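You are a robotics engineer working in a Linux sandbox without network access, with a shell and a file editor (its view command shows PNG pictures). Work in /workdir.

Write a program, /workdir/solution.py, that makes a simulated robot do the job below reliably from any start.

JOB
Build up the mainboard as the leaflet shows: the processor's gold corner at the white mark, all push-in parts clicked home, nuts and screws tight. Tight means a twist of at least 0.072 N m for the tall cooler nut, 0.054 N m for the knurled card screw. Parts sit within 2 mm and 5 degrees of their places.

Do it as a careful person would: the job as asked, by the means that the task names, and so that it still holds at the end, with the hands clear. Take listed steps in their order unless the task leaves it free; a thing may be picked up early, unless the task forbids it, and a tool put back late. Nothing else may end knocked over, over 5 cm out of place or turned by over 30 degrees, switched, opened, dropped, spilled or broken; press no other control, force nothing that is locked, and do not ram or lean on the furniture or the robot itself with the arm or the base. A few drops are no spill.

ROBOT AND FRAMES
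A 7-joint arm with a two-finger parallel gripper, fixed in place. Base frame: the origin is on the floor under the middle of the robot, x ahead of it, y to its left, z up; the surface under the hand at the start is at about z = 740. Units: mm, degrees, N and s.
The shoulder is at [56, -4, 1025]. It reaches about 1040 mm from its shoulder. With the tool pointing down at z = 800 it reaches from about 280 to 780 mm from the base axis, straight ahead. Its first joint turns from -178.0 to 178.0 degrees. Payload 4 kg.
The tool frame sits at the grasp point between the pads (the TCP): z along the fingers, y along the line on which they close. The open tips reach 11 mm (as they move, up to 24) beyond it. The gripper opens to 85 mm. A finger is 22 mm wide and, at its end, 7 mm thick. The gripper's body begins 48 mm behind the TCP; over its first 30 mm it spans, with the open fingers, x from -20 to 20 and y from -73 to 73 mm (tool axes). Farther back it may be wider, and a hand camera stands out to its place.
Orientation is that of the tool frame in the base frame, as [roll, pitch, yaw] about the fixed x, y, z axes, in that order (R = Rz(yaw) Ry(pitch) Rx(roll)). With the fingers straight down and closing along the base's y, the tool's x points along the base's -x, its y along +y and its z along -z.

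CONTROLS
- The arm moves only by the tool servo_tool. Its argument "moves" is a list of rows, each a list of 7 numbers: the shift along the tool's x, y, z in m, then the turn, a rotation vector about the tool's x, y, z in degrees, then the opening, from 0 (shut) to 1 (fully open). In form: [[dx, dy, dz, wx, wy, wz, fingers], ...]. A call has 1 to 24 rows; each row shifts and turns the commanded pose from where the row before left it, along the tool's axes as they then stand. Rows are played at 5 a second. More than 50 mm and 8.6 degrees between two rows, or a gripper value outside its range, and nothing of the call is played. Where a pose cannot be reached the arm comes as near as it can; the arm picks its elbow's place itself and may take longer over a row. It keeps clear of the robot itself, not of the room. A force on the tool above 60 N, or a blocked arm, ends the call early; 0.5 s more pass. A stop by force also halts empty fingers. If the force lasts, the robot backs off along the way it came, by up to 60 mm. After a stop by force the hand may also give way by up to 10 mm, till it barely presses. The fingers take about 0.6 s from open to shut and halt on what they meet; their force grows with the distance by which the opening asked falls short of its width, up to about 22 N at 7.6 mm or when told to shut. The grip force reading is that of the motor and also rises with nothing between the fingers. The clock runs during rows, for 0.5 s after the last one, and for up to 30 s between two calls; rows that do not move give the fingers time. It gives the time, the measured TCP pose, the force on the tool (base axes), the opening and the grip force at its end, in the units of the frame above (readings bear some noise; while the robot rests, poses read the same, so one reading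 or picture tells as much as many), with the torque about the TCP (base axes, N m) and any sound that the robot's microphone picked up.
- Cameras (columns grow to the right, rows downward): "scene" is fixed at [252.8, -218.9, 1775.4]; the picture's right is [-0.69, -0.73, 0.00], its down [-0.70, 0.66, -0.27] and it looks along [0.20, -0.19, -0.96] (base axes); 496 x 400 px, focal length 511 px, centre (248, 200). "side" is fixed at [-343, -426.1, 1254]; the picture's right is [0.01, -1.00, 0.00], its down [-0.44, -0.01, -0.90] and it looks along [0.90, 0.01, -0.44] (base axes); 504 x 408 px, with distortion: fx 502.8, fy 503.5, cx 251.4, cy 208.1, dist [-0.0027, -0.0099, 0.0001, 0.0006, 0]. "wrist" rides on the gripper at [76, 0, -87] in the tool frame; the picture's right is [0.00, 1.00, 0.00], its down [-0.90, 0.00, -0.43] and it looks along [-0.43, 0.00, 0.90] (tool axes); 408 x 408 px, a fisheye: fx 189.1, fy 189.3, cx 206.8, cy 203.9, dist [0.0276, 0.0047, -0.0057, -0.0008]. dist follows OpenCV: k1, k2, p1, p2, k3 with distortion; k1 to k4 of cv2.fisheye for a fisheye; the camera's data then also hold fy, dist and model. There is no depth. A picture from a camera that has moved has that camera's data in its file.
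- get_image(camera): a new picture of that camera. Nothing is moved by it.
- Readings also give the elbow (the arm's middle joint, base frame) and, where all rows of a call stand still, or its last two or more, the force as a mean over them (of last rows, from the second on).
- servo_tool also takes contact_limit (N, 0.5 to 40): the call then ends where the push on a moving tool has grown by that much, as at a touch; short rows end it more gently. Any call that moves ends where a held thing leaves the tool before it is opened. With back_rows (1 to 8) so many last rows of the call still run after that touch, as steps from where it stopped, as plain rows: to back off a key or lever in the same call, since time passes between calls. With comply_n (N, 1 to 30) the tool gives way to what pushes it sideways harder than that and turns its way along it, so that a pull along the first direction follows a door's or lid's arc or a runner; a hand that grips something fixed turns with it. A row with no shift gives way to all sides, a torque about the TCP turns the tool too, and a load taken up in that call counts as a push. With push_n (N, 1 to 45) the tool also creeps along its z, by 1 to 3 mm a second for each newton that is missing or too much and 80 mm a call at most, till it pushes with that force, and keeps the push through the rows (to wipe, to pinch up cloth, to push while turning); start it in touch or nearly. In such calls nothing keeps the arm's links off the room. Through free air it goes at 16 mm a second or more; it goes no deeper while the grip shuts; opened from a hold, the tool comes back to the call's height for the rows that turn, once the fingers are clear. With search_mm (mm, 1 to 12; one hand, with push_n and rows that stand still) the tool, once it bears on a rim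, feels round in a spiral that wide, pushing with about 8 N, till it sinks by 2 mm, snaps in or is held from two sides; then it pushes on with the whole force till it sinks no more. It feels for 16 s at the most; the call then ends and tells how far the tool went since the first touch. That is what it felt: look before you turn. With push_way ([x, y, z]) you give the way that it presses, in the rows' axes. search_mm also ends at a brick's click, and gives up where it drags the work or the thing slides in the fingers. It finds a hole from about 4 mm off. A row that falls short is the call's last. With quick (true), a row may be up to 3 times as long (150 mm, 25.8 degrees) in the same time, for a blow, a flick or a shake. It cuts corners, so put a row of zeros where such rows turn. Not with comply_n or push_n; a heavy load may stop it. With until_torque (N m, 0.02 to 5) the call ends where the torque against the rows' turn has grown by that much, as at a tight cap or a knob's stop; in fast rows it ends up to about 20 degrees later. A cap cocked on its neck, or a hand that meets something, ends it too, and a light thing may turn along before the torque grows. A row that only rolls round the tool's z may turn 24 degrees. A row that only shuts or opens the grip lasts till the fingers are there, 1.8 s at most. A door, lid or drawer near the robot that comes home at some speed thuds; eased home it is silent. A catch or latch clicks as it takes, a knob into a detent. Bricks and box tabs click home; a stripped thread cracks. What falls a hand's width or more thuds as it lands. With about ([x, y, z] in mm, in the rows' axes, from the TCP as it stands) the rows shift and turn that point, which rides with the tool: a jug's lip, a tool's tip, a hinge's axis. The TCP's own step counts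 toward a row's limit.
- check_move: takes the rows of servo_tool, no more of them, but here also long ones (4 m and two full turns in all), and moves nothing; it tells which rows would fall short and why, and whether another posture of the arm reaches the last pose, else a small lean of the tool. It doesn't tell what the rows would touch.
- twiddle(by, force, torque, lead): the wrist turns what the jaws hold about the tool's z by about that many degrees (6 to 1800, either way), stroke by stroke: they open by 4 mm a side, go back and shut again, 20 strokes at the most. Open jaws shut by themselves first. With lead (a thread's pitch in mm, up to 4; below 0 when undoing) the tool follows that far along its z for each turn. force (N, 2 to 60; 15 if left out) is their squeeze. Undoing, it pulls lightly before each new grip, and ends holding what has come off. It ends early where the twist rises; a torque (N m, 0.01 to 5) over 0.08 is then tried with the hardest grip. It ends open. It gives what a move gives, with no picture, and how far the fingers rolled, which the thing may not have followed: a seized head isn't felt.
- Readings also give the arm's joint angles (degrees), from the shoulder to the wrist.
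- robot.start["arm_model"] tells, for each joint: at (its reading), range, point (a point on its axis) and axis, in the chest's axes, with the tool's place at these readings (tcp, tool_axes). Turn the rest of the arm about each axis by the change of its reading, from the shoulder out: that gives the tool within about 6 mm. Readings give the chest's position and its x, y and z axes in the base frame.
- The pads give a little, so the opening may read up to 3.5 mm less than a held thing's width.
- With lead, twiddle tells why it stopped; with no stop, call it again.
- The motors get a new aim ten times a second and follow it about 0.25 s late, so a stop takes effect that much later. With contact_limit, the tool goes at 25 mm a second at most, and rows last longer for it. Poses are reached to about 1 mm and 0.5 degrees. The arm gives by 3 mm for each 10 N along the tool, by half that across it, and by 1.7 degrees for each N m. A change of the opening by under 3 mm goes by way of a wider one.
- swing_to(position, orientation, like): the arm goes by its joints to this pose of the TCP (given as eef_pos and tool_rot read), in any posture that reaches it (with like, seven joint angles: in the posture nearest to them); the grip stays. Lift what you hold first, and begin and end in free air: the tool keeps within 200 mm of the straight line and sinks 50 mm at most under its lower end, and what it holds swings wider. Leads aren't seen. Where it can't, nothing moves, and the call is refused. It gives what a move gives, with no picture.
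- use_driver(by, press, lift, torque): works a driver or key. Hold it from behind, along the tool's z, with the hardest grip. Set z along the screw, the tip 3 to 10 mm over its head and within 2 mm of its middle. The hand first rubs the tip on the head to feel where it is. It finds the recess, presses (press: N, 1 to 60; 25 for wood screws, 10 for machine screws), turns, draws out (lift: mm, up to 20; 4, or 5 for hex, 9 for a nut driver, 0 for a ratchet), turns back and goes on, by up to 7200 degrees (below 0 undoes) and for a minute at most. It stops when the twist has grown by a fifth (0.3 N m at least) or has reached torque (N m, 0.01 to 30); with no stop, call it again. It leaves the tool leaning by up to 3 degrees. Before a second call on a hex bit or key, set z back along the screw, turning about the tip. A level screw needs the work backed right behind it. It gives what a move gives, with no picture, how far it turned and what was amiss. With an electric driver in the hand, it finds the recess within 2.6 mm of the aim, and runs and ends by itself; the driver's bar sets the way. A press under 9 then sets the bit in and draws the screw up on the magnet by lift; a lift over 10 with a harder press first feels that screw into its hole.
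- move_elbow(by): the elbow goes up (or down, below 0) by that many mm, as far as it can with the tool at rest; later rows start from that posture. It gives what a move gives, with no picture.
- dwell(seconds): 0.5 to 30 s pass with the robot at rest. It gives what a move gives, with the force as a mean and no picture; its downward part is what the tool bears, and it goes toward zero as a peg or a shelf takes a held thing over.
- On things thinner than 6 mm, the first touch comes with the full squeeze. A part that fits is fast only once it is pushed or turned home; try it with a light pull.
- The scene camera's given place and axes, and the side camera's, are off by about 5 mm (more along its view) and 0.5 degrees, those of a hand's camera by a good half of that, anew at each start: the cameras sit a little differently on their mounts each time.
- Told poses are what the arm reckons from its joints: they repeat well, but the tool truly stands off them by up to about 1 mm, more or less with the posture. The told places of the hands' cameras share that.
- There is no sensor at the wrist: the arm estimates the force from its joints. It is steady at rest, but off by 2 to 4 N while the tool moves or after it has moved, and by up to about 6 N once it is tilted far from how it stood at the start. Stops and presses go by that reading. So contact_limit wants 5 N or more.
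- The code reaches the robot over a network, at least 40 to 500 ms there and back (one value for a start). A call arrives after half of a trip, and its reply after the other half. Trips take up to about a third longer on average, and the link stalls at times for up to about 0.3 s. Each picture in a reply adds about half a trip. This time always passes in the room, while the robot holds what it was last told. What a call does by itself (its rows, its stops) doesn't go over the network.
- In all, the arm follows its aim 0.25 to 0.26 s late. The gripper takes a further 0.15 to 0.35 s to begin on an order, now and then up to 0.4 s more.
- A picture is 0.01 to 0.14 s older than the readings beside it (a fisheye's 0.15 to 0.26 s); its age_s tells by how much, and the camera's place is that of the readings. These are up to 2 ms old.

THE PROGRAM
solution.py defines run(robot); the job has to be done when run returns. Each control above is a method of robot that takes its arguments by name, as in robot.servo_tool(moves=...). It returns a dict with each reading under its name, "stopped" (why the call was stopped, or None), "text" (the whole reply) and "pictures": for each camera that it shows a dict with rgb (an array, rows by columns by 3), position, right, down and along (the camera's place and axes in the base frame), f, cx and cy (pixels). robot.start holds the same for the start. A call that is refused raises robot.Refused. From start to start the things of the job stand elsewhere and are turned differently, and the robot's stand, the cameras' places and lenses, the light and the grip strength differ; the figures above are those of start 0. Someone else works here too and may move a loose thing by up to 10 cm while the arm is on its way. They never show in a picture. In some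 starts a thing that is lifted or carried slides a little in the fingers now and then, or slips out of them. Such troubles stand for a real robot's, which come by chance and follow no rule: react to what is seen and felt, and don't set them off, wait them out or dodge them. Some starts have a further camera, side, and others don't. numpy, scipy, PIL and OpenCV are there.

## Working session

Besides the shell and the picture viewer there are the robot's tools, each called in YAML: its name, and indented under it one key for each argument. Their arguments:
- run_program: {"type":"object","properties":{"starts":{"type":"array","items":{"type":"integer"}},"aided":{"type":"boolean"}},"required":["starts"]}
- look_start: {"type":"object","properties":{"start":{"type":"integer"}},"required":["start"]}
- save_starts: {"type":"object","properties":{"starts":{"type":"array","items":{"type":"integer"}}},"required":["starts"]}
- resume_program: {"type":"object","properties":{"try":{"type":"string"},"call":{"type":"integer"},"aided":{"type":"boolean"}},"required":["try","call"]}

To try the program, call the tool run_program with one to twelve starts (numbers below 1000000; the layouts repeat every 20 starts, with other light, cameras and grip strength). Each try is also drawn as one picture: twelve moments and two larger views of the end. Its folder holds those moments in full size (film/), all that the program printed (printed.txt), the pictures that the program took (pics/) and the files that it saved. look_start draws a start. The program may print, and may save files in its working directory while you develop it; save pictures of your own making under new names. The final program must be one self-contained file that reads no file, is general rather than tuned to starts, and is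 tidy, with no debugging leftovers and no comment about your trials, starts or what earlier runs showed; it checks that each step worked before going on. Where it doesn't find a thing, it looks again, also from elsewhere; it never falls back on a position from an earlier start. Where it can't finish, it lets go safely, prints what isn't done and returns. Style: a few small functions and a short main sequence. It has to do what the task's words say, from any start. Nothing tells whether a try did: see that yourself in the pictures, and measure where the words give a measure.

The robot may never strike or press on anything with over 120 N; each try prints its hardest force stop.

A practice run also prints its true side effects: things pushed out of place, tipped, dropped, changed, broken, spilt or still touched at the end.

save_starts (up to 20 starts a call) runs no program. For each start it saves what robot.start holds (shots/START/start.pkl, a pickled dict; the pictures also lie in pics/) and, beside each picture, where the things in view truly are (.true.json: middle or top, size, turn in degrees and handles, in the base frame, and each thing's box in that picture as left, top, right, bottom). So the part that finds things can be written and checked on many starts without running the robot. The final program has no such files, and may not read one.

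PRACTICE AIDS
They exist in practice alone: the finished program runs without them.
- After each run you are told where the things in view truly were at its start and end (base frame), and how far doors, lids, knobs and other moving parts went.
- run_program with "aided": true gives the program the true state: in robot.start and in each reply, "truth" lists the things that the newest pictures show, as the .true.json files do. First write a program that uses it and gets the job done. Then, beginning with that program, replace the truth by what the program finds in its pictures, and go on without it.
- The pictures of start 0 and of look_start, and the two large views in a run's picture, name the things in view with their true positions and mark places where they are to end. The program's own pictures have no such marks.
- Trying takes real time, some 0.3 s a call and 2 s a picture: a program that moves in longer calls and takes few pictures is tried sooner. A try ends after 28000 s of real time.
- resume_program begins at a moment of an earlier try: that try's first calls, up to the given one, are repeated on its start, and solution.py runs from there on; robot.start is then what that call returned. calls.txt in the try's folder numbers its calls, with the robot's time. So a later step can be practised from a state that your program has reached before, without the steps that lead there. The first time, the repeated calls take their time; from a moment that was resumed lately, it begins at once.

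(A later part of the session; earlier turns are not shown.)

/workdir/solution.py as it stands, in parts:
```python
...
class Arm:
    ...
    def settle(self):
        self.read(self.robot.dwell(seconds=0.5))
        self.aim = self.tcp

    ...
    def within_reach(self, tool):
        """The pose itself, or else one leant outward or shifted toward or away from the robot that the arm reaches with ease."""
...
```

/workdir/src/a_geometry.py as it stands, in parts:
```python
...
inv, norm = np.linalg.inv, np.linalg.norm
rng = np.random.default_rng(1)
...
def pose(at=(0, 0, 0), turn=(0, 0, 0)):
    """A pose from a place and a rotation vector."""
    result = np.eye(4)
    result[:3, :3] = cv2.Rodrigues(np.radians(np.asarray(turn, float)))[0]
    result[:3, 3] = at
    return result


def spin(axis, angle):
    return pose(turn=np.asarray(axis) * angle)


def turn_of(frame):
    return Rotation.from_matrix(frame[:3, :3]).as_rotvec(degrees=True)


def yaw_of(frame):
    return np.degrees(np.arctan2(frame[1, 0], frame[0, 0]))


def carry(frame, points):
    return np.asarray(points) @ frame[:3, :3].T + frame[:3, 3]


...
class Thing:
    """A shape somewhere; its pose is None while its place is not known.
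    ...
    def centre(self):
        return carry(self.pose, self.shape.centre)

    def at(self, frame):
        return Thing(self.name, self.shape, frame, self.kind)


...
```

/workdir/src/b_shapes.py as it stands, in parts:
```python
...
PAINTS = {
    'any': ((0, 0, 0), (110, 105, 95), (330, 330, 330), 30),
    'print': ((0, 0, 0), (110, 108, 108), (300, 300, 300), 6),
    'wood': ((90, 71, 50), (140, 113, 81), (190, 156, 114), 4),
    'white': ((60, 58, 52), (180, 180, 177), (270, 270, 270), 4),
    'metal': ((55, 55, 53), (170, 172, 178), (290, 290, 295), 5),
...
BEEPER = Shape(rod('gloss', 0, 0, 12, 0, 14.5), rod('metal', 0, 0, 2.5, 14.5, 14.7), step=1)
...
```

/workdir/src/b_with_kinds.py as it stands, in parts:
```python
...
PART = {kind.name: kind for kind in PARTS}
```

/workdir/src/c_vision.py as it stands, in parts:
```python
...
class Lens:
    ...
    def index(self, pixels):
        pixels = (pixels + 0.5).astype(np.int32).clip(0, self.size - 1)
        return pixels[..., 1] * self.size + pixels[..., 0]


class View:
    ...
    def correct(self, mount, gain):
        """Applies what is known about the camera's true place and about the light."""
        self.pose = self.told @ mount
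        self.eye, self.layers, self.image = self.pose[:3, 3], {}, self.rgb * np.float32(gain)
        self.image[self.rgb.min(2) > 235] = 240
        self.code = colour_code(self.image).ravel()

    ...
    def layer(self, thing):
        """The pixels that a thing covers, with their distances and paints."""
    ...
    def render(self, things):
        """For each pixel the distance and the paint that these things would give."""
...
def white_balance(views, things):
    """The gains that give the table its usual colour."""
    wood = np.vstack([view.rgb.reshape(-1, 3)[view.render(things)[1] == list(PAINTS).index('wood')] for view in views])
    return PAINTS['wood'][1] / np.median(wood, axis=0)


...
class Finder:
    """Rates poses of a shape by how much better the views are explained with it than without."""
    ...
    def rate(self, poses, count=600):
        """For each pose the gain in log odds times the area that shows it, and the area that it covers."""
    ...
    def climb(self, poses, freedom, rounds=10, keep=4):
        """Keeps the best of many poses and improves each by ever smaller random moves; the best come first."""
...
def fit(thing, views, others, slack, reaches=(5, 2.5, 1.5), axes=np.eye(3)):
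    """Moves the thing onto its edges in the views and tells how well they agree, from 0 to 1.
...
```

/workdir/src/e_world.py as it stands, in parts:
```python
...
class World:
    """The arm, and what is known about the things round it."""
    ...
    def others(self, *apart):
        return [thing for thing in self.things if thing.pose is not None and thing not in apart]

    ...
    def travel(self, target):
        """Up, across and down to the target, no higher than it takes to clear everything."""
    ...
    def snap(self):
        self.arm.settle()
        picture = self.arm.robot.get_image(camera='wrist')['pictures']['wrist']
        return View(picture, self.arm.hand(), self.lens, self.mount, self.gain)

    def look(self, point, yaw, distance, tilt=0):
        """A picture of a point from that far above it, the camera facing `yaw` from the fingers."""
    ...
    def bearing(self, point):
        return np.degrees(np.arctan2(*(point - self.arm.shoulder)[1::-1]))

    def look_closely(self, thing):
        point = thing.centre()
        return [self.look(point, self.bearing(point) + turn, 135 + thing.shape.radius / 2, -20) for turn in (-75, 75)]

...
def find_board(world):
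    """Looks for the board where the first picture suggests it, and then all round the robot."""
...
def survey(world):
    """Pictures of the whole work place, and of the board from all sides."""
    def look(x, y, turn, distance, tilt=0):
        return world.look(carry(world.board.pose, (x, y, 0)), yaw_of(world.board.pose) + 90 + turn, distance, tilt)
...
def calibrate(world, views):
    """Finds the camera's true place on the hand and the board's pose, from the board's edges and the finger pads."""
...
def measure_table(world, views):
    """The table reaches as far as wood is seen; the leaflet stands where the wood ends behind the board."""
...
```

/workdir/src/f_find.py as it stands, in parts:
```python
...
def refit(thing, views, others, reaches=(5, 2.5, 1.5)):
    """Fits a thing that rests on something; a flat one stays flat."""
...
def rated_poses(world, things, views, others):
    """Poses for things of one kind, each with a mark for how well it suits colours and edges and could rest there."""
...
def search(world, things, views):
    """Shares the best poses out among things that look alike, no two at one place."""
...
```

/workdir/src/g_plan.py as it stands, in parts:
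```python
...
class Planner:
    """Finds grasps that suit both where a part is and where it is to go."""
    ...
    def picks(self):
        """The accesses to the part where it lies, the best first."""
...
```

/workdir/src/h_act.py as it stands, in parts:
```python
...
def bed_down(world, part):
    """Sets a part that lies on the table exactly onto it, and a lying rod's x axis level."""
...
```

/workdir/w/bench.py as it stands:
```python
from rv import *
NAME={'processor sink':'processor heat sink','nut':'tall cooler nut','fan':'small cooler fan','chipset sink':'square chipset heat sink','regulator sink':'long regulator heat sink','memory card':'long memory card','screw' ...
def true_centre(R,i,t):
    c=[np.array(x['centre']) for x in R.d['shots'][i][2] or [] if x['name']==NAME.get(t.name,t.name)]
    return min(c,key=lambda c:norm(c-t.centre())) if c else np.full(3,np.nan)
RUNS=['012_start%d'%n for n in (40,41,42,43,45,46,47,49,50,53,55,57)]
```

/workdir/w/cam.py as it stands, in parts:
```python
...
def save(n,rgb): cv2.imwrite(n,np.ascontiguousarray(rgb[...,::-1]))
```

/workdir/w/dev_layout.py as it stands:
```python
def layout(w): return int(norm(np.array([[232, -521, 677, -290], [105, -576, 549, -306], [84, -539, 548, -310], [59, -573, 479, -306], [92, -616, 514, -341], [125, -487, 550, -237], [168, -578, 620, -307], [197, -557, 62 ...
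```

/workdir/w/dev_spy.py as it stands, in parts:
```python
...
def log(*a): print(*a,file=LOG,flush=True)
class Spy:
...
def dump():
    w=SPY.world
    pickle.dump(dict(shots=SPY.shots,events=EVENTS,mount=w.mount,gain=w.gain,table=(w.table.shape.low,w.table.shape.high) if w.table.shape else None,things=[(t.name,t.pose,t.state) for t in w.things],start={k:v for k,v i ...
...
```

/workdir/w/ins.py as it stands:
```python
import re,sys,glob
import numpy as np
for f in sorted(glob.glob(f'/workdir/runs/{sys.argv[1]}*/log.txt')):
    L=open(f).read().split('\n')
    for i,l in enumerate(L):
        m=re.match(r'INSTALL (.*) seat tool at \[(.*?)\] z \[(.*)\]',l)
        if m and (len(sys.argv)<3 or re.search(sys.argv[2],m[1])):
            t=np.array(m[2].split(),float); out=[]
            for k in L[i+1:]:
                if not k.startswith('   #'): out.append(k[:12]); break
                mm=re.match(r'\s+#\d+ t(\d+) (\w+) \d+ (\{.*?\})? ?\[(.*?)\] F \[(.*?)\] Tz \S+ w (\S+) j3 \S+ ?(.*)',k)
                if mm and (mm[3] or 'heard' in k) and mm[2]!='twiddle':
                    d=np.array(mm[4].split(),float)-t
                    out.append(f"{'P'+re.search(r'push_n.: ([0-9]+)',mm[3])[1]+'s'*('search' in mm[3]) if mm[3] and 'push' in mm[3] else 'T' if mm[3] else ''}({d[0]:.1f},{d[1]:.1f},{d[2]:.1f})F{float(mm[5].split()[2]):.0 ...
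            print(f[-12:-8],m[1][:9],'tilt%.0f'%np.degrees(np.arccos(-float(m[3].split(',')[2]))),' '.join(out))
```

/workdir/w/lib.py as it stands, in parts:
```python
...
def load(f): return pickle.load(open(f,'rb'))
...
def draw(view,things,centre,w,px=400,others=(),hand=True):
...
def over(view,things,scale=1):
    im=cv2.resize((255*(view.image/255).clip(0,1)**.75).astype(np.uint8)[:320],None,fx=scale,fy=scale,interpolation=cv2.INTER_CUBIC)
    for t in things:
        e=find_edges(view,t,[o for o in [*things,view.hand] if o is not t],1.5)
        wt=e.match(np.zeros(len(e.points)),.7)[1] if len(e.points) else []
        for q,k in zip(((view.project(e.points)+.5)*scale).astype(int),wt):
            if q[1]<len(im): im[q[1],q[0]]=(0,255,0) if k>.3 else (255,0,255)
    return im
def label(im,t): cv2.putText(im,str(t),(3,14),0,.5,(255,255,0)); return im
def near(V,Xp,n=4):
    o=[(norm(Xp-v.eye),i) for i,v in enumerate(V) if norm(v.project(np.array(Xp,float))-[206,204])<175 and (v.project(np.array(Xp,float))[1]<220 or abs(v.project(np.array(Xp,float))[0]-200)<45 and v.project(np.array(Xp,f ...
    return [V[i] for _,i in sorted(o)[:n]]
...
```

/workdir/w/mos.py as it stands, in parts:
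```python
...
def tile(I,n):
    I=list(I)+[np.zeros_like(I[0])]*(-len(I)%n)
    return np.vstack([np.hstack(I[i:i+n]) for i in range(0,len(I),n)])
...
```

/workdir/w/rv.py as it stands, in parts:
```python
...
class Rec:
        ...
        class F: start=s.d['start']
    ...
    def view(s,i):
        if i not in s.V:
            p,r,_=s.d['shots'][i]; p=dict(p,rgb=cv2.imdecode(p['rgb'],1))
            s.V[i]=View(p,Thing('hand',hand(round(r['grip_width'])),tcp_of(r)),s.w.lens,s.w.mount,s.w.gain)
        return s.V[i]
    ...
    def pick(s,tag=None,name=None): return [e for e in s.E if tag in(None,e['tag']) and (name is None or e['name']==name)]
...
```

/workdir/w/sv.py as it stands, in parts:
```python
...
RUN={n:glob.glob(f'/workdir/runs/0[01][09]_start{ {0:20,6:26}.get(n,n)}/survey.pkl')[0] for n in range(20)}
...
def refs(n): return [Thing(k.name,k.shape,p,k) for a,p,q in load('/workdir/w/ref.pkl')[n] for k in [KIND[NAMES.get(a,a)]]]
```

```bash
cd /workdir/w; cat > t1.py <<'E'
from bench import *
ims=[]
for run in ['012_start%d'%n for n in (40,41,43,46,49,50,55,57)]:
    R=Rec(run); e=R.pick('stock')[0]; w,t,V=R.at(e); B=inv(w.board.pose)
    p=[p for p in w.parts if p.name=='beeper'][0]; c=true_centre(R,0,p)
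    print(run,carry(B,c),carry(B,p.centre()),p.pose[2,:3],[(x['tilt'],x['size']) for x in R.d['shots'][0][2] if x['name']=='beeper'],R.d['gain'])
    for v in near(V,c,2): ims.append(label(draw(v,[],c,70,200),run[-2:]))
    for v in near(V,p.centre(),2): ims.append(draw(v,[p],p.centre(),70,200,w.others(p)))
save('/tmp/a.png',tile(ims,8))
E
python3 t1.py
```

```text
012_start40 [112.14  46.91  17.94] [260.85  15.96   6.54] [0.   1.   0.03] [(0, [12.0, 12.0, 15.0])] [0.78 0.8  0.85]
012_start41 [141.62   2.89   7.94] [-403.55  328.02    9.84] [-0.  0.  1.] [(71, [12.0, 12.0, 15.0])] [0.94 0.94 0.98]
012_start43 [363.64 101.09   6.85] [-244.78  -77.09   17.51] [-0.    1.   -0.03] [(0, [12.0, 12.0, 15.0])] [0.96 1.05 1.16]
012_start46 [-24.5   50.12  18.67] [-164.05   89.11    6.18] [ 0.    1.   -0.03] [(0, [12.0, 12.0, 15.0])] [0.78 0.83 0.9 ]
012_start49 [-72.89 -25.21  17.61] [-205.35  147.12   14.59] [ 0.    1.   -0.02] [(0, [12.0, 12.0, 15.0])] [0.84 0.89 0.99]
012_start50 [-35.94  36.79  17.73] [-163.32  126.64    7.16] [0. 1. 0.] [(0, [12.0, 12.0, 15.0])] [0.93 0.98 1.08]
012_start55 [293.13 150.48   5.96] [-163.78  -96.25   24.01] [ 0.    1.   -0.01] [(0, [12.0, 12.0, 15.0])] [1.14 1.31 1.53]
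012_start57 [ 319.97 -164.87    7.33] [-333.99    5.02    4.36] [ 0.    1.   -0.02] [(0, [12.0, 12.0, 15.0])] [0.74 0.83 0.98]
```

View /tmp/a.png

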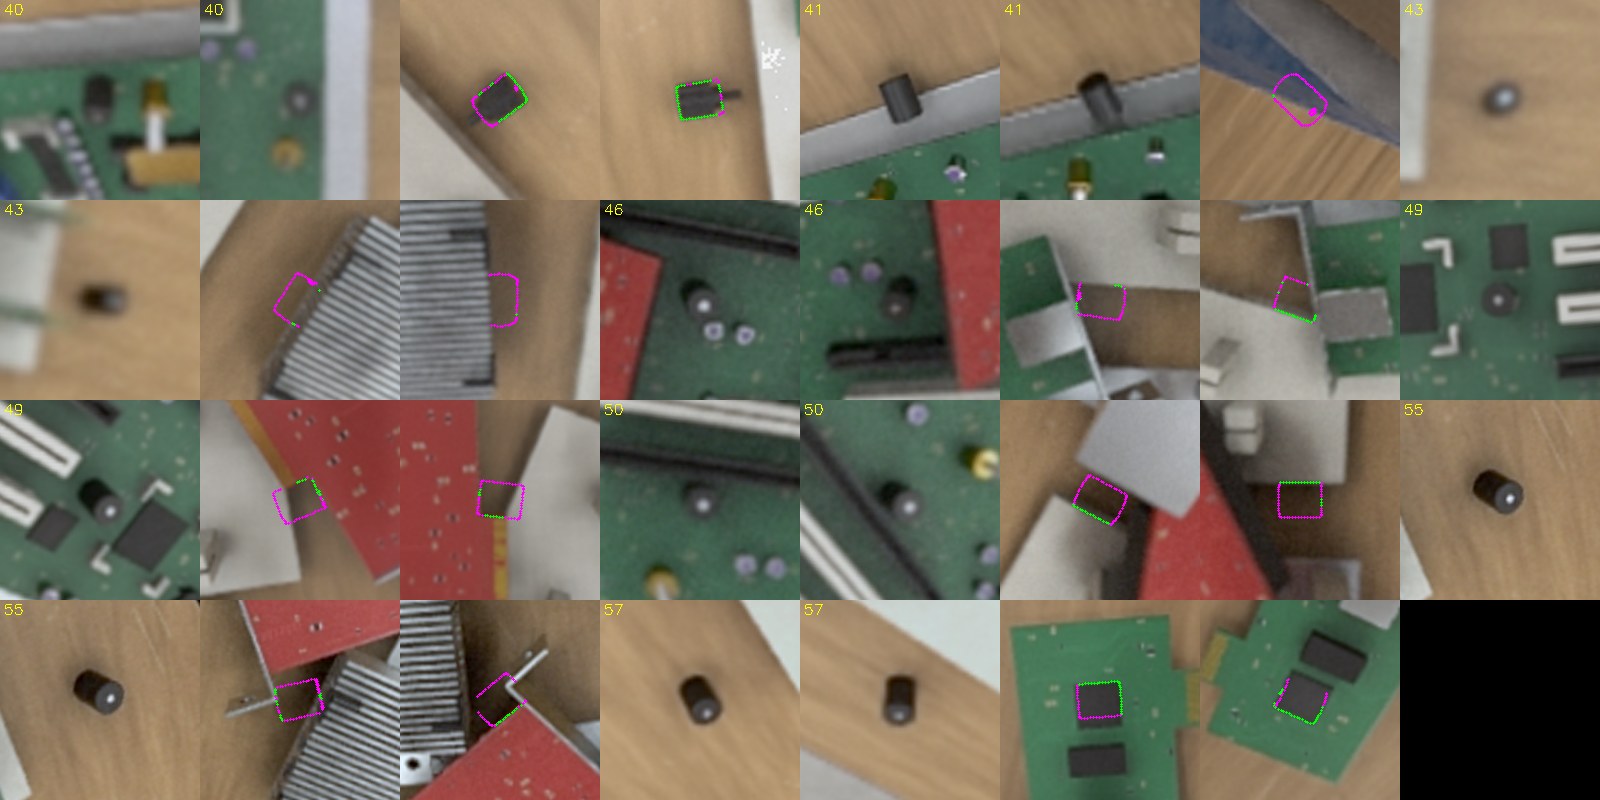

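```bash
cd /workdir/w; export OMP_NUM_THREADS=1 OPENBLAS_NUM_THREADS=1; cat > t1.py <<'E'
from bench import *
from multiprocessing import Pool
def go(run):
    R=Rec(run); e=R.pick('stock')[0]; w,t,V=R.at(e); B=inv(w.board.pose); out=[]
    group=[p for p in w.parts if p.name in('nut','screw','beeper')]; others=w.others(*group)
    for name in ('beeper','screw','nut'):
        T=[np.array(x['centre']) for x in R.d['shots'][0][2] if x['name']==NAME.get(name,name)]
        allT=[(x['name'],np.array(x['centre'])) for x in R.d['shots'][0][2]]
        for VV in (V[:11],V):
            r=sorted(rated_poses(w,[Thing(name,PART[name].shape,None,PART[name],'loose')],VV,others),key=lambda e:-e[0])
            def tag(t):
                d,n=min((norm(c-t.centre()),n) for n,c in allT); return '' if d>12 else '*' if n==NAME.get(name,name) else n[:3]
            out.append(f'{run[-2:]} {name} {len(VV)}: '+' '.join(f'{m:.0f}{tag(t)}' for m,t in r[:8]))
    return '\n'.join(out)
with Pool(2) as p:
    for r in p.imap(go,RUNS): print(r)
E
python3 t1.py
```

```text
40 beeper 11: 176knu 148knu 99knu 51knu 40knu 39knu 32knu 23knu
40 beeper 17: 186knu 171knu 66knu 28knu 14knu 9knu 6knu
40 screw 11: 162* 158* 97* 69* 46* 34* 33* 32*
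40 screw 17: 246* 128* 69* 22* 21* 18* 15* 13*
40 nut 11: 91* 84* 25 13 10 7* 7knu 6
40 nut 17: 169* 138* 12 12 10knu 5 4knu 3knu
41 beeper 11: 181knu 123* 76knu 72* 57knu 55* 8 3
41 beeper 27: 101knu 54knu 46 31 25 25 3 1
41 screw 11: 329* 322* 79bee 66* 57* 53* 45bee 41bee
41 screw 27: 369* 71* 63 50 41 25 11 7
41 nut 11: 7 6 6 5 5 3 3 1
41 nut 27: 1 1 1 1 1 0 0 0
42 beeper 11: 169knu 156* 137knu 86knu 64knu 58knu 53knu 45knu
42 beeper 19: 132knu 126* 70knu 64knu 59knu 28knu 23knu 23knu
42 screw 11: 304* 205* 189* 137* 68* 58* 56* 43*
42 screw 19: 414* 245* 188* 106* 72bee 62* 54* 31*
42 nut 11: 308* 235* 8knu 5knu 0lon 0 0 0
42 nut 19: 216* 201* 11 4 2knu 1knu 0 0
43 beeper 11: 29* 9 6 5 2 2 2 1
43 beeper 27: 72knu 58knu 10knu 8 1 1 1 1
43 screw 11: 62* 17bee 10 6* 5 3 3 2
43 screw 27: 115* 113* 105* 105* 2 2 1 1
43 nut 11: 141* 136* 8 8 4 2 1 1
43 nut 27: 205* 203* 2 2* 1 0 0 0
45 beeper 11: 235* 184knu 117knu 73knu 69knu 59knu 58* 53*
45 beeper 19: 354* 140knu 88knu 27knu 26knu 24* 24knu 17knu
45 screw 11: 305* 214* 173* 126bee 117* 58* 51* 49*
45 screw 19: 367* 221* 216* 112* 85bee 48* 44* 32*
45 nut 11: 215* 205* 17 5* 3* 1 0 0
45 nut 19: 292* 126* 11 6knu 3 2 1 0
46 beeper 11: 171knu 94knu 71knu 52knu 43knu 35knu 30knu 11
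46 beeper 19: 127knu 54knu 24knu 21knu 19knu 18knu 18knu 13
46 screw 11: 301* 191* 60* 60* 56* 53* 49* 46*
46 screw 19: 334* 181* 43* 34* 28* 18* 13 13
46 nut 11: 255* 176* 13 9 8 5 3 3
46 nut 19: 190* 139* 9 9 8 4 3 3
47 beeper 11: 271* 150knu 126knu 88knu 73knu 70* 53* 49*
47 beeper 19: 219* 120knu 103knu 62* 51knu 45knu 44knu 40*
47 screw 11: 245* 198bee 194* 157* 86* 63* 59* 53*
47 screw 19: 372* 210* 90bee 44* 35* 32bee 31* 30bee
47 nut 11: 151* 32* 20* 11 5bee 4 3 2
47 nut 19: 183* 93* 5 5* 4 3* 2 2
49 beeper 11: 115knu 15 10 9 9 9 8 4
49 beeper 23: 80knu 63knu 5 4 4 3 3 3
49 screw 11: 162* 145* 12 11 11 8 8 6
49 screw 23: 252* 197* 5 5 4 3 3 2
49 nut 11: 198* 15 7 5 5 4 3 2
49 nut 23: 232* 222* 2 1 1 0 0 0
50 beeper 11: 59knu 32knu 32knu 28knu 24knu 5 5 1
50 beeper 21: 104knu 32knu 27knu 20knu 16knu 15 4 3
50 screw 11: 86* 67* 30* 27* 24* 18* 6 5*
50 screw 21: 129* 110* 78* 22* 19* 7 5 3
50 nut 11: 165* 152* 8 4 4* 1 0 0
50 nut 21: 226* 160* 5 4 3 3 2 2
53 beeper 11: 208* 102knu 101knu 74* 64* 50* 41knu 32knu
53 beeper 17: 233* 103knu 89knu 32* 31knu 29* 27* 16knu
53 screw 11: 237* 230* 207* 126bee 74bee 54bee 53bee 46bee
53 screw 17: 273* 255* 95bee 32bee 30bee 29bee 26bee 25bee
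53 nut 11: 183* 162* 8 8 7 6 6 5
53 nut 17: 251* 7 6 5 4 4 3 3
55 beeper 11: 262* 236knu 211knu 99* 90* 50* 40knu 28knu
55 beeper 29: 69knu 66knu 48* 47* 20knu 19* 19knu 7
55 screw 11: 308* 208* 142bee 79* 79* 74* 71bee 44bee
55 screw 29: 197bee 65* 59* 57bee 17* 14* 10* 9
55 nut 11: 183* 34* 4 3 3 2 2 2
55 nut 29: 105* 7 3* 3 2 2 1 1lon
57 beeper 11: 178knu 60knu 55knu 37net 27 26 15 13net
57 beeper 19: 262* 178knu 36knu 35knu 32net 26knu 25 21knu
57 screw 11: 343* 278* 177* 74* 61* 54* 53* 35*
57 screw 19: 381* 324* 205* 46* 38* 25* 23* 22*
57 nut 11: 364* 261* 17net 6 4 4 3 1
57 nut 19: 336* 232* 7 6net 5 4 2 2net
```

```bash
cd /workdir/w; export OMP_NUM_THREADS=1 OPENBLAS_NUM_THREADS=1; cat sv.py; cat > t1.py <<'E'
from bench import *
from multiprocessing import Pool
def go(run):
    R=Rec(run); e=R.pick('stock')[0]; w,t,V=R.at(e); B=inv(w.board.pose); out=[]
    group=[p for p in w.parts if p.name in('nut','screw','beeper')]; others=w.others(*group); VV=V[:11]
    for name in ('beeper','screw','nut'):
        k=PART[name]; F=Finder(k.shape,VV,others)
        for c in [np.array(x['centre']) for x in R.d['shots'][0][2] if x['name']==NAME.get(name,name)]:
            P=[]
            for i in range(600):
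                f=spin(Z,rng.uniform(0,360))@pose(turn=k.stances[i%len(k.stances)]); f[:3,3]=c+rng.normal(0,1.5,3)-carry(f,k.shape.centre); P.append(f)
            best=[]
            for f in F.climb(np.array(P),np.array([2,2,1,3,3,15]),keep=3):
                t=Thing(name,k.shape,f,k,'loose'); q=refit(t,sorted(VV, key=lambda view: norm(view.eye - t.centre()))[:4],others,(3,1.5)); g,cv=F.rate(t.pose[None]); best.append((q*q*(g[0]+.5*cv[0]),q,g[0],cv[0],norm(t.centre()-c)))
            out.append(name[:3]+' m%.0f q%.2f g%.0f c%.0f e%.1f'%max(best))
    return run[-2:]+' '+' | '.join(out)
with Pool(2) as p:
    for r in p.imap(go,RUNS): print(r)
E
python3 t1.py
```

```text
from lib import *
import os
RUN={n:glob.glob(f'/workdir/runs/0[01][09]_start{ {0:20,6:26}.get(n,n)}/survey.pkl')[0] for n in range(20)}
def tcp_of(r):
    T=pose(r['eef_pos']); T[:3,:3]=Rotation.from_euler('xyz',r['tool_rot'],degrees=True).as_matrix(); return T
def loadsv(n):
    shots,bp=load(RUN[n]); w=World(Fake(n)); w.gain=guess_gain(shots[0][0]['rgb']); w.board.pose=bp
    return w,[View(p,Thing('hand',hand(round(r['grip_width'])),tcp_of(r)),w.lens,w.mount,w.gain) for p,r in shots]
def calsv(n):
    w,V=loadsv(n); w.mount,w.board.pose=load('/workdir/w/cal20.pkl')[n]; w.level=w.board.pose[2,3]; measure_table(w,V[:11])
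    w.gain=white_balance(V[3:11],[w.board,w.table])
    for v in V: v.correct(w.mount,w.gain)
    return w,V
def topdown(w,V,x0=-520,x1=520,y0=-280,y1=330,s=.75,z=0):
    u,v=np.meshgrid(np.arange(x0,x1,1/s),np.arange(y1,y0,-1/s)); Xp=carry(w.board.pose,np.dstack([u,v,0*u+z]))
    A=0;W=1e-30
    for view in V:
        px=view.project(Xp); dep=view.render([])[0][view.lens.index(px)]>1000; d=Xp-view.eye; c=abs(d[...,2])/norm(d,axis=2)
        wt=dep*c**60; A=A+sample(view.image,px)*wt[...,None]; W=W+wt
    return (255*(A/W[...,None]/255).clip(0,1)**.8).astype(np.uint8)
NAMES={'long memory card':'memory card','processor heat sink':'processor sink','small cooler fan':'fan','long regulator heat sink':'regulator sink','square chipset heat sink':'chipset sink','tall cooler nut':'nut','knurled card screw':'screw'}
KIND={k.name:k for k in FURNITURE+PARTS}
def refs(n): return [Thing(k.name,k.shape,p,k) for a,p,q in load('/workdir/w/ref.pkl')[n] for k in [KIND[NAMES.get(a,a)]]]
40 bee m18 q0.34 g72 c172 e0.5 | scr m176 q0.50 g590 c236 e1.4 | scr m262 q0.54 g759 c257 e1.1 | nut m96 q0.41 g348 c423 e0.3 | nut m79 q0.39 g318 c403 e1.1
41 bee m190 q0.51 g609 c227 e1.9 | scr m445 q0.77 g644 c217 e10.4 | scr m215 q0.71 g320 c216 e0.5 | nut m181 q0.53 g441 c407 e0.2 | nut m309 q0.64 g546 c403 e0.7
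42 bee m82 q0.45 g302 c213 e3.5 | scr m238 q0.64 g473 c220 e0.7 | scr m316 q0.65 g636 c226 e0.8 | nut m315 q0.67 g492 c437 e0.8 | nut m236 q0.58 g493 c421 e1.0
43 bee m77 q0.50 g236 c144 e0.8 | scr m43 q0.41 g152 c218 e0.7 | scr m49 q0.45 g136 c214 e8.3 | nut m132 q0.49 g345 c403 e0.9 | nut m112 q0.47 g323 c382 e0.9
45 bee m232 q0.63 g490 c196 e0.5 | scr m239 q0.61 g521 c232 e1.1 | scr m342 q0.72 g546 c226 e0.5 | nut m185 q0.51 g479 c451 e0.3 | nut m201 q0.54 g479 c419 e0.5
46 bee m10 q0.21 g103 c230 e1.5 | scr m152 q0.55 g395 c219 e1.9 | scr m303 q0.66 g583 c235 e0.8 | nut m238 q0.55 g586 c424 e1.0 | nut m147 q0.50 g371 c419 e0.9
47 bee m113 q0.41 g559 c221 e1.9 | scr m233 q0.56 g616 c230 e1.0 | scr m288 q0.68 g506 c231 e1.9 | nut m163 q0.49 g475 c385 e0.6 | nut m31 q0.51 g-68 c369 e0.5
49 bee m8 q0.25 g19 c233 e1.7 | scr m115 q0.57 g250 c217 e1.4 | scr m104 q0.57 g206 c218 e1.9 | nut m193 q0.52 g498 c428 e0.5 | nut m166 q0.54 g371 c391 e1.3
50 bee m6 q0.21 g19 c220 e3.2 | scr m116 q0.47 g400 c231 e1.6 | scr m55 q0.49 g122 c209 e7.0 | nut m173 q0.50 g464 c428 e0.4 | nut m156 q0.48 g445 c438 e0.5
53 bee m217 q0.60 g520 c186 e0.8 | scr m167 q0.67 g268 c213 e1.5 | scr m146 q0.63 g264 c217 e1.6 | nut m124 q0.45 g415 c417 e0.5 | nut m160 q0.58 g286 c382 e0.9
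55 bee m119 q0.45 g485 c190 e4.2 | scr m385 q0.67 g720 c261 e4.3 | scr m151 q0.64 g262 c214 e4.4 | nut m149 q0.45 g532 c416 e3.9 | nut m27 q0.55 g-87 c346 e4.0
57 bee m169 q0.62 g358 c154 e0.4 | scr m368 q0.70 g623 c238 e1.5 | scr m190 q0.67 g319 c216 e1.1 | nut m340 q0.62 g662 c438 e0.7 | nut m257 q0.56 g589 c438 e0.4
```

```bash
cd /workdir/w; export OMP_NUM_THREADS=1 OPENBLAS_NUM_THREADS=1; cat > t1.py <<'E'
from bench import *
ims=[]
for run in ['012_start%d'%n for n in (40,46,49,50)]:
    R=Rec(run); e=R.pick('stock')[0]; w,t,V=R.at(e); B=inv(w.board.pose)
    p=[p for p in w.parts if p.name=='beeper'][0]; c=true_centre(R,0,p)
    allV=[R.view(i) for i in range(min(60,len(R.d['shots']))) if norm(true_centre(R,i,p.at(pose(c)))-c)<2]
    p.pose=pose(c-7.3*Z); others=w.others(p)
    for v in near(allV,c,3)+near(V[:11],c,3):
        t=p.at(p.pose); q=refit(t,[v],others,(3,1.5)); F=Finder(BEEPER,[v],others); g,cv=F.rate(t.pose[None])
        ims.append(label(draw(v,[],c,50,200),'d%.0f q%.2f g%.1f'%(norm(v.eye-c),q,g[0]/cv[0])))
        dep,paint=v.render(others+[t]); er=lambda n:cv2.erode((paint==list(PAINTS).index(n)).reshape(408,408).astype(np.uint8),np.ones((3,3)))>0
        m=np.zeros(408*408,bool); m[v.layer(t)[0]]=1; m=m.reshape(408,408)
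        print(run[-2:],'beeper',np.percentile(v.image[m&er('gloss')],[15,50,85],axis=0).round().tolist() if (m&er('gloss')).any() else '','board',np.percentile(v.image[er('board')],[5,50,95],axis=0).round().tolist(),'black',np.median(v.image[er('black')],axis=0).round())
save('/tmp/a.png',tile(ims,6))
E
python3 t1.py
```

```text
40 beeper [[23.0, 22.0, 20.0], [36.0, 36.0, 34.0], [41.0, 43.0, 40.0]] board [[36.0, 58.0, 43.0], [49.0, 80.0, 61.0], [64.0, 93.0, 72.0]] black [40. 41. 38.]
40 beeper [[19.0, 19.0, 16.0], [23.0, 26.0, 21.0], [45.0, 46.0, 44.0]] board [[41.0, 65.0, 49.0], [52.0, 86.0, 64.0], [70.0, 99.0, 78.0]] black [27. 27. 23.]
40 beeper [[42.0, 47.0, 43.0], [46.0, 49.0, 47.0], [52.0, 54.0, 52.0]] board [[39.0, 60.0, 47.0], [51.0, 79.0, 60.0], [65.0, 90.0, 72.0]] black [38. 38. 37.]
40 beeper [[42.0, 47.0, 43.0], [46.0, 49.0, 47.0], [52.0, 54.0, 52.0]] board [[39.0, 60.0, 47.0], [51.0, 79.0, 60.0], [65.0, 90.0, 72.0]] black [38. 38. 37.]
40 beeper [[11.0, 14.0, 10.0], [21.0, 26.0, 18.0], [62.0, 62.0, 61.0]] board [[41.0, 55.0, 46.0], [56.0, 85.0, 67.0], [69.0, 97.0, 77.0]] black [43. 44. 43.]
40 beeper [[21.0, 24.0, 19.0], [31.0, 34.0, 29.0], [45.0, 48.0, 44.0]] board [[40.0, 63.0, 49.0], [52.0, 83.0, 63.0], [65.0, 95.0, 74.0]] black [41. 43. 39.]
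46 beeper [[7.0, 12.0, 6.0], [41.0, 43.0, 43.0], [47.0, 48.0, 49.0]] board [[28.0, 39.0, 32.0], [42.0, 66.0, 51.0], [54.0, 79.0, 62.0]] black [34. 34. 34.]
46 beeper [[5.0, 8.0, 5.0], [23.0, 25.0, 22.0], [30.0, 31.0, 29.0]] board [[28.0, 42.0, 32.0], [43.0, 67.0, 51.0], [60.0, 81.0, 66.0]] black [40. 40. 40.]
46 beeper [[5.0, 6.0, 4.0], [12.0, 11.0, 8.0], [43.0, 35.0, 33.0]] board [[28.0, 42.0, 32.0], [41.0, 66.0, 50.0], [59.0, 76.0, 59.0]] black [30. 31. 30.]
46 beeper [[7.0, 12.0, 6.0], [41.0, 43.0, 43.0], [47.0, 48.0, 49.0]] board [[28.0, 39.0, 32.0], [42.0, 66.0, 51.0], [54.0, 79.0, 62.0]] black [34. 34. 34.]
46 beeper [[5.0, 8.0, 5.0], [23.0, 25.0, 22.0], [30.0, 31.0, 29.0]] board [[28.0, 42.0, 32.0], [43.0, 67.0, 51.0], [60.0, 81.0, 66.0]] black [40. 40. 40.]
46 beeper [[20.0, 24.0, 20.0], [39.0, 42.0, 40.0], [46.0, 47.0, 46.0]] board [[33.0, 47.0, 38.0], [50.0, 76.0, 59.0], [61.0, 87.0, 70.0]] black [35. 37. 34.]
49 beeper [[13.0, 16.0, 13.0], [33.0, 34.0, 33.0], [37.0, 36.0, 36.0]] board [[27.0, 41.0, 32.0], [45.0, 71.0, 54.0], [58.0, 86.0, 68.0]] black [32. 32. 32.]
49 beeper [[11.0, 13.0, 10.0], [32.0, 34.0, 32.0], [50.0, 51.0, 52.0]] board [[35.0, 53.0, 41.0], [46.0, 73.0, 56.0], [59.0, 84.0, 66.0]] black [34. 33. 34.]
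49 beeper [[36.0, 38.0, 37.0], [38.0, 39.0, 38.0], [40.0, 41.0, 40.0]] board [[30.0, 41.0, 34.0], [45.0, 71.0, 55.0], [57.0, 81.0, 64.0]] black [36. 37. 37.]
49 beeper [[36.0, 38.0, 37.0], [38.0, 39.0, 38.0], [40.0, 41.0, 40.0]] board [[30.0, 41.0, 34.0], [45.0, 71.0, 55.0], [57.0, 81.0, 64.0]] black [36. 37. 37.]
49 beeper [[4.0, 9.0, 4.0], [19.0, 24.0, 18.0], [44.0, 45.0, 44.0]] board [[36.0, 58.0, 44.0], [52.0, 82.0, 64.0], [67.0, 97.0, 77.0]] black [45. 45. 44.]
49 beeper [[19.0, 22.0, 18.0], [42.0, 44.0, 42.0], [52.0, 55.0, 54.0]] board [[31.0, 44.0, 36.0], [44.0, 69.0, 54.0], [54.0, 77.0, 61.0]] black [29. 30. 29.]
50 beeper [[10.0, 14.0, 9.0], [56.0, 58.0, 57.0], [63.0, 64.0, 64.0]] board [[35.0, 51.0, 41.0], [52.0, 79.0, 63.0], [68.0, 94.0, 76.0]] black [32. 30. 30.]
50 beeper [[31.0, 34.0, 31.0], [47.0, 48.0, 48.0], [49.0, 51.0, 51.0]] board [[29.0, 44.0, 33.0], [49.0, 78.0, 59.0], [73.0, 102.0, 80.0]] black [30. 30. 30.]
50 beeper [[24.0, 29.0, 26.0], [38.0, 40.0, 40.0], [42.0, 43.0, 42.0]] board [[25.0, 37.0, 29.0], [42.0, 67.0, 52.0], [62.0, 89.0, 70.0]] black [26. 28. 27.]
50 beeper [[20.0, 23.0, 21.0], [37.0, 40.0, 40.0], [43.0, 45.0, 44.0]] board [[27.0, 39.0, 31.0], [46.0, 76.0, 57.0], [62.0, 88.0, 70.0]] black [38. 39. 38.]
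50 beeper [[10.0, 17.0, 12.0], [30.0, 31.0, 29.0], [39.0, 37.0, 37.0]] board [[33.0, 54.0, 41.0], [50.0, 83.0, 63.0], [68.0, 97.0, 78.0]] black [48. 48. 48.]
50 beeper [[23.0, 25.0, 24.0], [43.0, 43.0, 43.0], [52.0, 55.0, 55.0]] board [[35.0, 50.0, 40.0], [49.0, 79.0, 60.0], [64.0, 91.0, 73.0]] black [36. 38. 35.]
```

View /tmp/a.png

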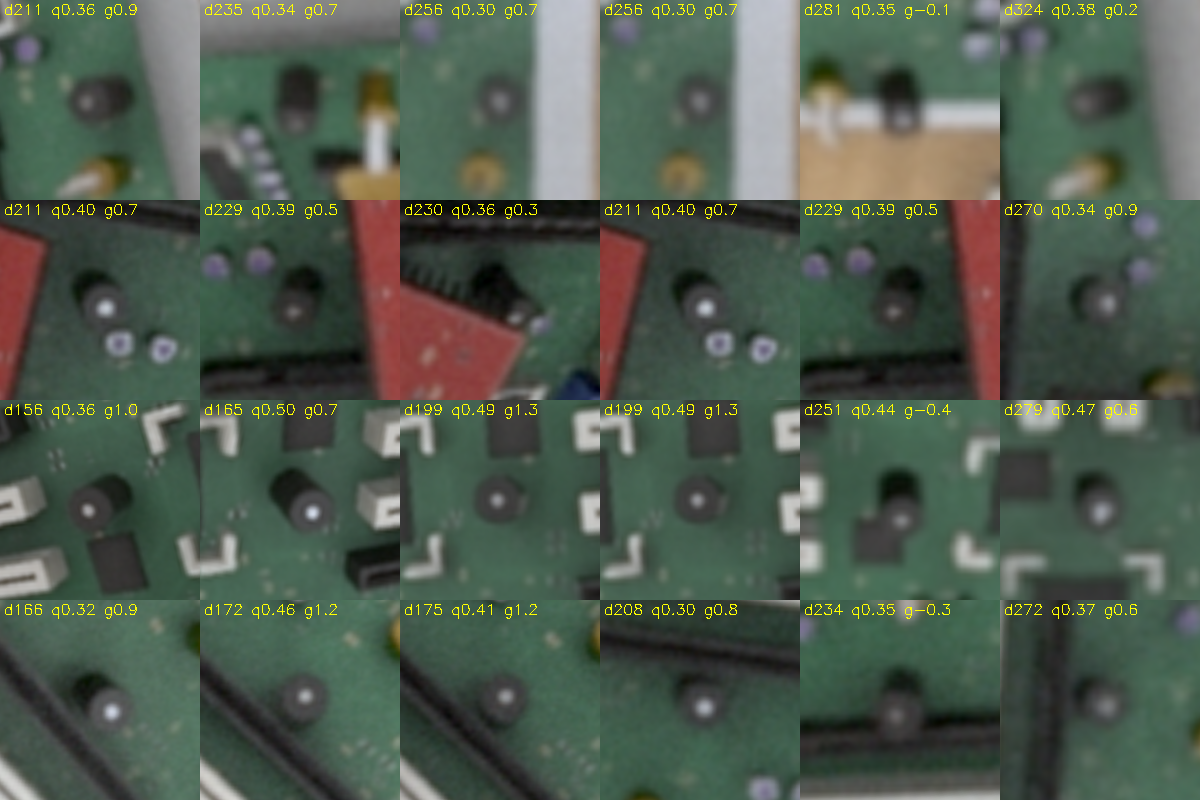

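```bash
cd /workdir/w; export OMP_NUM_THREADS=1 OPENBLAS_NUM_THREADS=1; cat > t1.py <<'E'
from bench import *
R=Rec('012_start55'); e=R.pick('stock')[0]; w,t,V=R.at(e)
ims=[over(V[i],[w.board],1.5) for i in (0,1,2,4)]
print(w.board.pose,w.mount)
for v in V[:11]: print(round(fit(w.board.at(w.board.pose),[v],[],(.01,)*6,(1.5,)),2),end=' ')
print()
R2=Rec('012_start53'); w2,t,V2=R2.at(R2.pick('stock')[0])
for v in V2[:11]: print(round(fit(w2.board.at(w2.board.pose),[v],[],(.01,)*6,(1.5,)),2),end=' ')
print(load('cal20.pkl')[15][1])
save('/tmp/a.png',tile(ims,2))
E
python3 t1.py
```

```text
[[  -0.71    0.71   -0.    360.68]
 [  -0.71   -0.71    0.   -498.26]
 [   0.      0.      1.    741.  ]
 [   0.      0.      0.      1.  ]] [[ 1.    0.    0.    2.85]
 [-0.    1.    0.    1.81]
 [-0.   -0.    1.   -4.06]
 [ 0.    0.    0.    1.  ]]
0.32 0.24 0.2 0.45 0.49 0.47 0.37 0.43 0.46 0.45 0.43 
0.37 0.36 0.4 0.35 0.4 0.4 0.32 0.36 0.43 0.4 0.34 [[  -0.71    0.71    0.    356.89]
 [  -0.71   -0.71    0.   -498.18]
 [   0.      0.      1.    739.89]
 [   0.      0.      0.      1.  ]]
```

View /tmp/a.png

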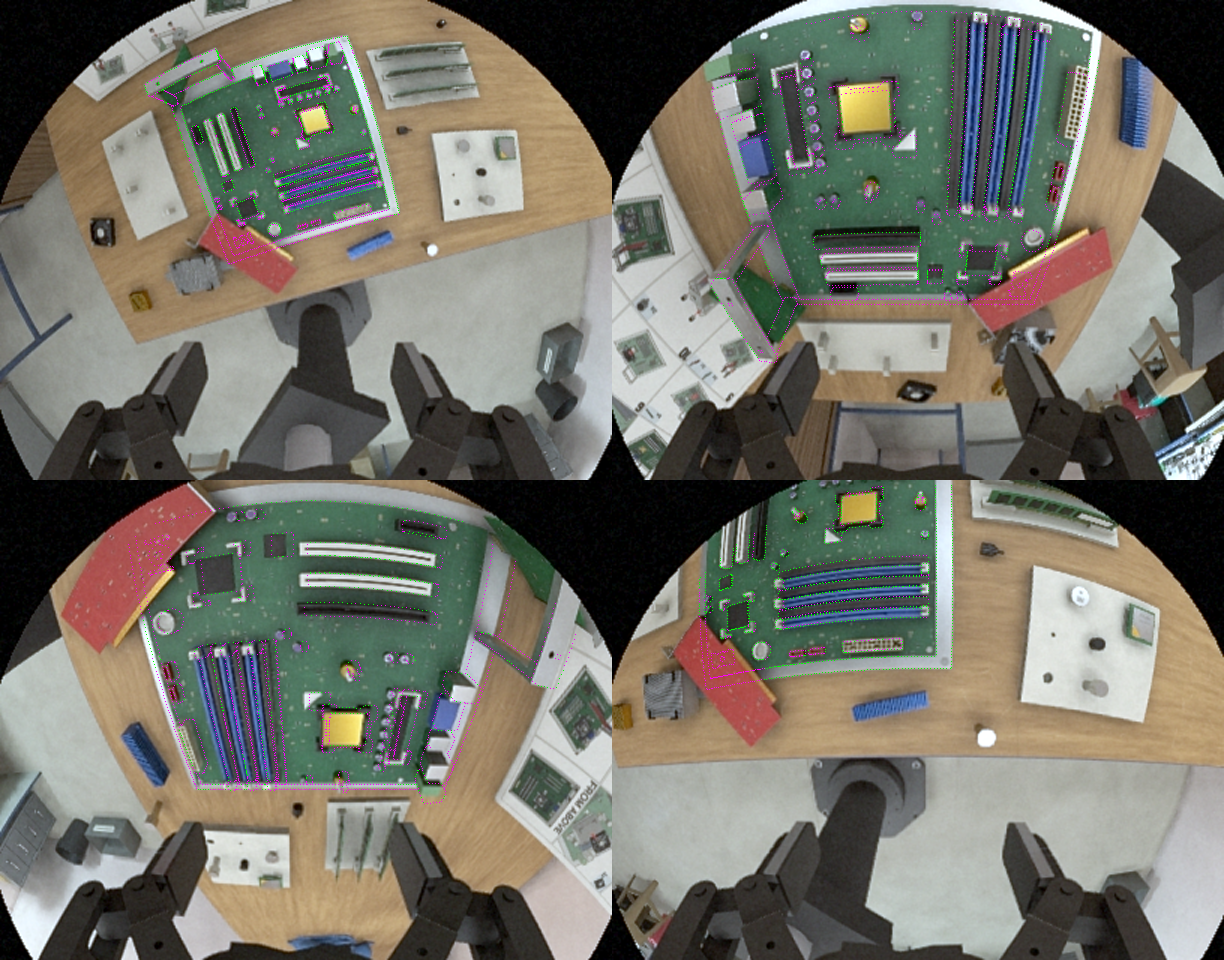

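```bash
cd /workdir/w
python3 - <<'E'
from sv import *
C=load('cal20.pkl'); B=np.array([C[n][1][:2,3] for n in range(20)]); D=norm(B[:,None]-B,axis=2)+np.eye(20)*99; print(np.sort(D.min(1)).round())
data={}
for n in range(20):
    data[n]=[(t.name,t.pose[:3,3].round(1).tolist(),turn_of(t.pose).round(2).tolist()) for t in refs(n)]
open('dev_refs.py','w').write('REFS='+repr(data)+'\n')
print(data[3])
E
cat > dev_data.py <<'E'
TAGS=[]
def tagged(tag,f):
    n=len(SPY.shots)
    try: f()
    except (Trouble,SPY.Refused) as e: log('failed',tag,e); SPY.world.arm.settle()
    TAGS.append((tag,list(range(n,len(SPY.shots)))))
def collect(robot):
    w=World(robot); views=[find_board(w),*survey(w)]; calibrate(w,views[1:]); measure_table(w,views)
    w.gain=white_balance(views,[w.board,w.table])
    for v in views: v.correct(w.mount,w.gain)
    for t in w.furniture.values(): search(w,[t],views)
    n=layout(w); R=list(REFS[n])
    for t in [*w.furniture.values(),*w.parts]:
        r=next(r for r in R if r[0]==t.name); R.remove(r); t.pose=pose(r[1],r[2])
    for turn,xs in((-90,(-60,60)),(90,(60,-60))):
        for x in xs: tagged(('board',x,turn),lambda:w.look(carry(w.board.pose,(x,-turn*.6,10)),yaw_of(w.board.pose)+90+turn,150,-20))
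    loose=sorted([p for p in w.parts if p.state=='loose'],key=lambda p:w.bearing(p.centre()))
    for p in loose: tagged(('close',w.parts.index(p)),lambda:w.look_closely(p))
    def hover(p):
        bed_down(w,p); picks=Planner(w,p).picks()
        if picks:
            w.arm.opening=picks[0].opening; w.travel(w.arm.within_reach(pose(30*Z-picks[0].way)@picks[0].tool)); w.snap()
    for p in sorted([p for p in w.parts if p is not w.parts[5] and p is not w.parts[6]],key=lambda p:-w.bearing(p.centre())): tagged(('hover',w.parts.index(p)),lambda:hover(p))
    EVENTS.append(dict(tag='data',layout=n,tags=TAGS))
def run(robot):
    global SPY
    SPY=Spy(robot)
    try: collect(SPY)
    except Exception: print(traceback.format_exc()[-600:])
    dump()
E
cd ..; python3 w/build.py w/dev_spy.py w/dev_layout.py w/dev_refs.py w/dev_data.py; cd w; export OMP_NUM_THREADS=1 OPENBLAS_NUM_THREADS=1; timeout 500 python3 fake.py 3 dev_spy.py dev_layout.py dev_refs.py dev_data.py; grep -c picture /tmp/fk3/log.txt; grep failed /tmp/fk3/log.txt
```

```text
[ 0.  0.  0.  0.  0.  0.  1.  1.  1.  1.  1.  1.  1.  1.  2.  2. 49. 50. 50. 50.]
[('tray', [59.0, -573.4, 739.7], [0.0, -0.0, -133.01]), ('stand', [478.6, -306.5, 739.6], [-0.0, 0.0, -135.02]), ('rack', [187.7, -694.2, 740.1], [0.0, 0.0, -134.07]), ('processor', [55.6, -632.1, 760.6], [-0.0, -0.0, -132.89]), ('processor sink', [383.9, -179.5, 740.0], [-0.0, 0.0, -130.12]), ('coin cell', [116.4, -578.0, 760.7], [-0.0, -0.0, -133.0]), ('beeper', [100.5, -756.4, 739.2], [-0.0, 0.0, -114.0]), ('nut', [56.9, -438.9, 740.2], [0.0, 0.0, -38.0]), ('nut', [-57.7, -499.2, 740.3], [-0.0, 0.0, -8.0]), ('fan', [631.7, -400.7, 739.0], [0.0, 0.0, 80.14]), ('chipset sink', [485.5, -121.7, 740.4], [-0.0, 0.0, 97.16]), ('regulator sink', [159.4, -315.9, 739.7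], [0.0, 0.0, -160.63]), ('memory card', [165.2, -672.2, 747.9], [0.0, -0.0, -133.89]), ('memory card', [187.1, -694.5, 748.9], [0.0, -0.0, -133.81]), ('memory card', [210.7, -716.5, 748.0], [0.0, -0.0, -134.07]), ('graphics card', [515.8, -466.2, 752.9], [-68.65, -44.76, 51.09]), ('screw', [98.4, -534.9, 746.5], [-0.0, 0.0, -133.0]), ('network card', [390.0, -388.5, 754.7], [27.58, -109.16, -105.55]), ('screw', [67.8, -567.8, 745.7], [-0.0, 0.0, -133.0])]
sim 287 s, real 26 s
51
```

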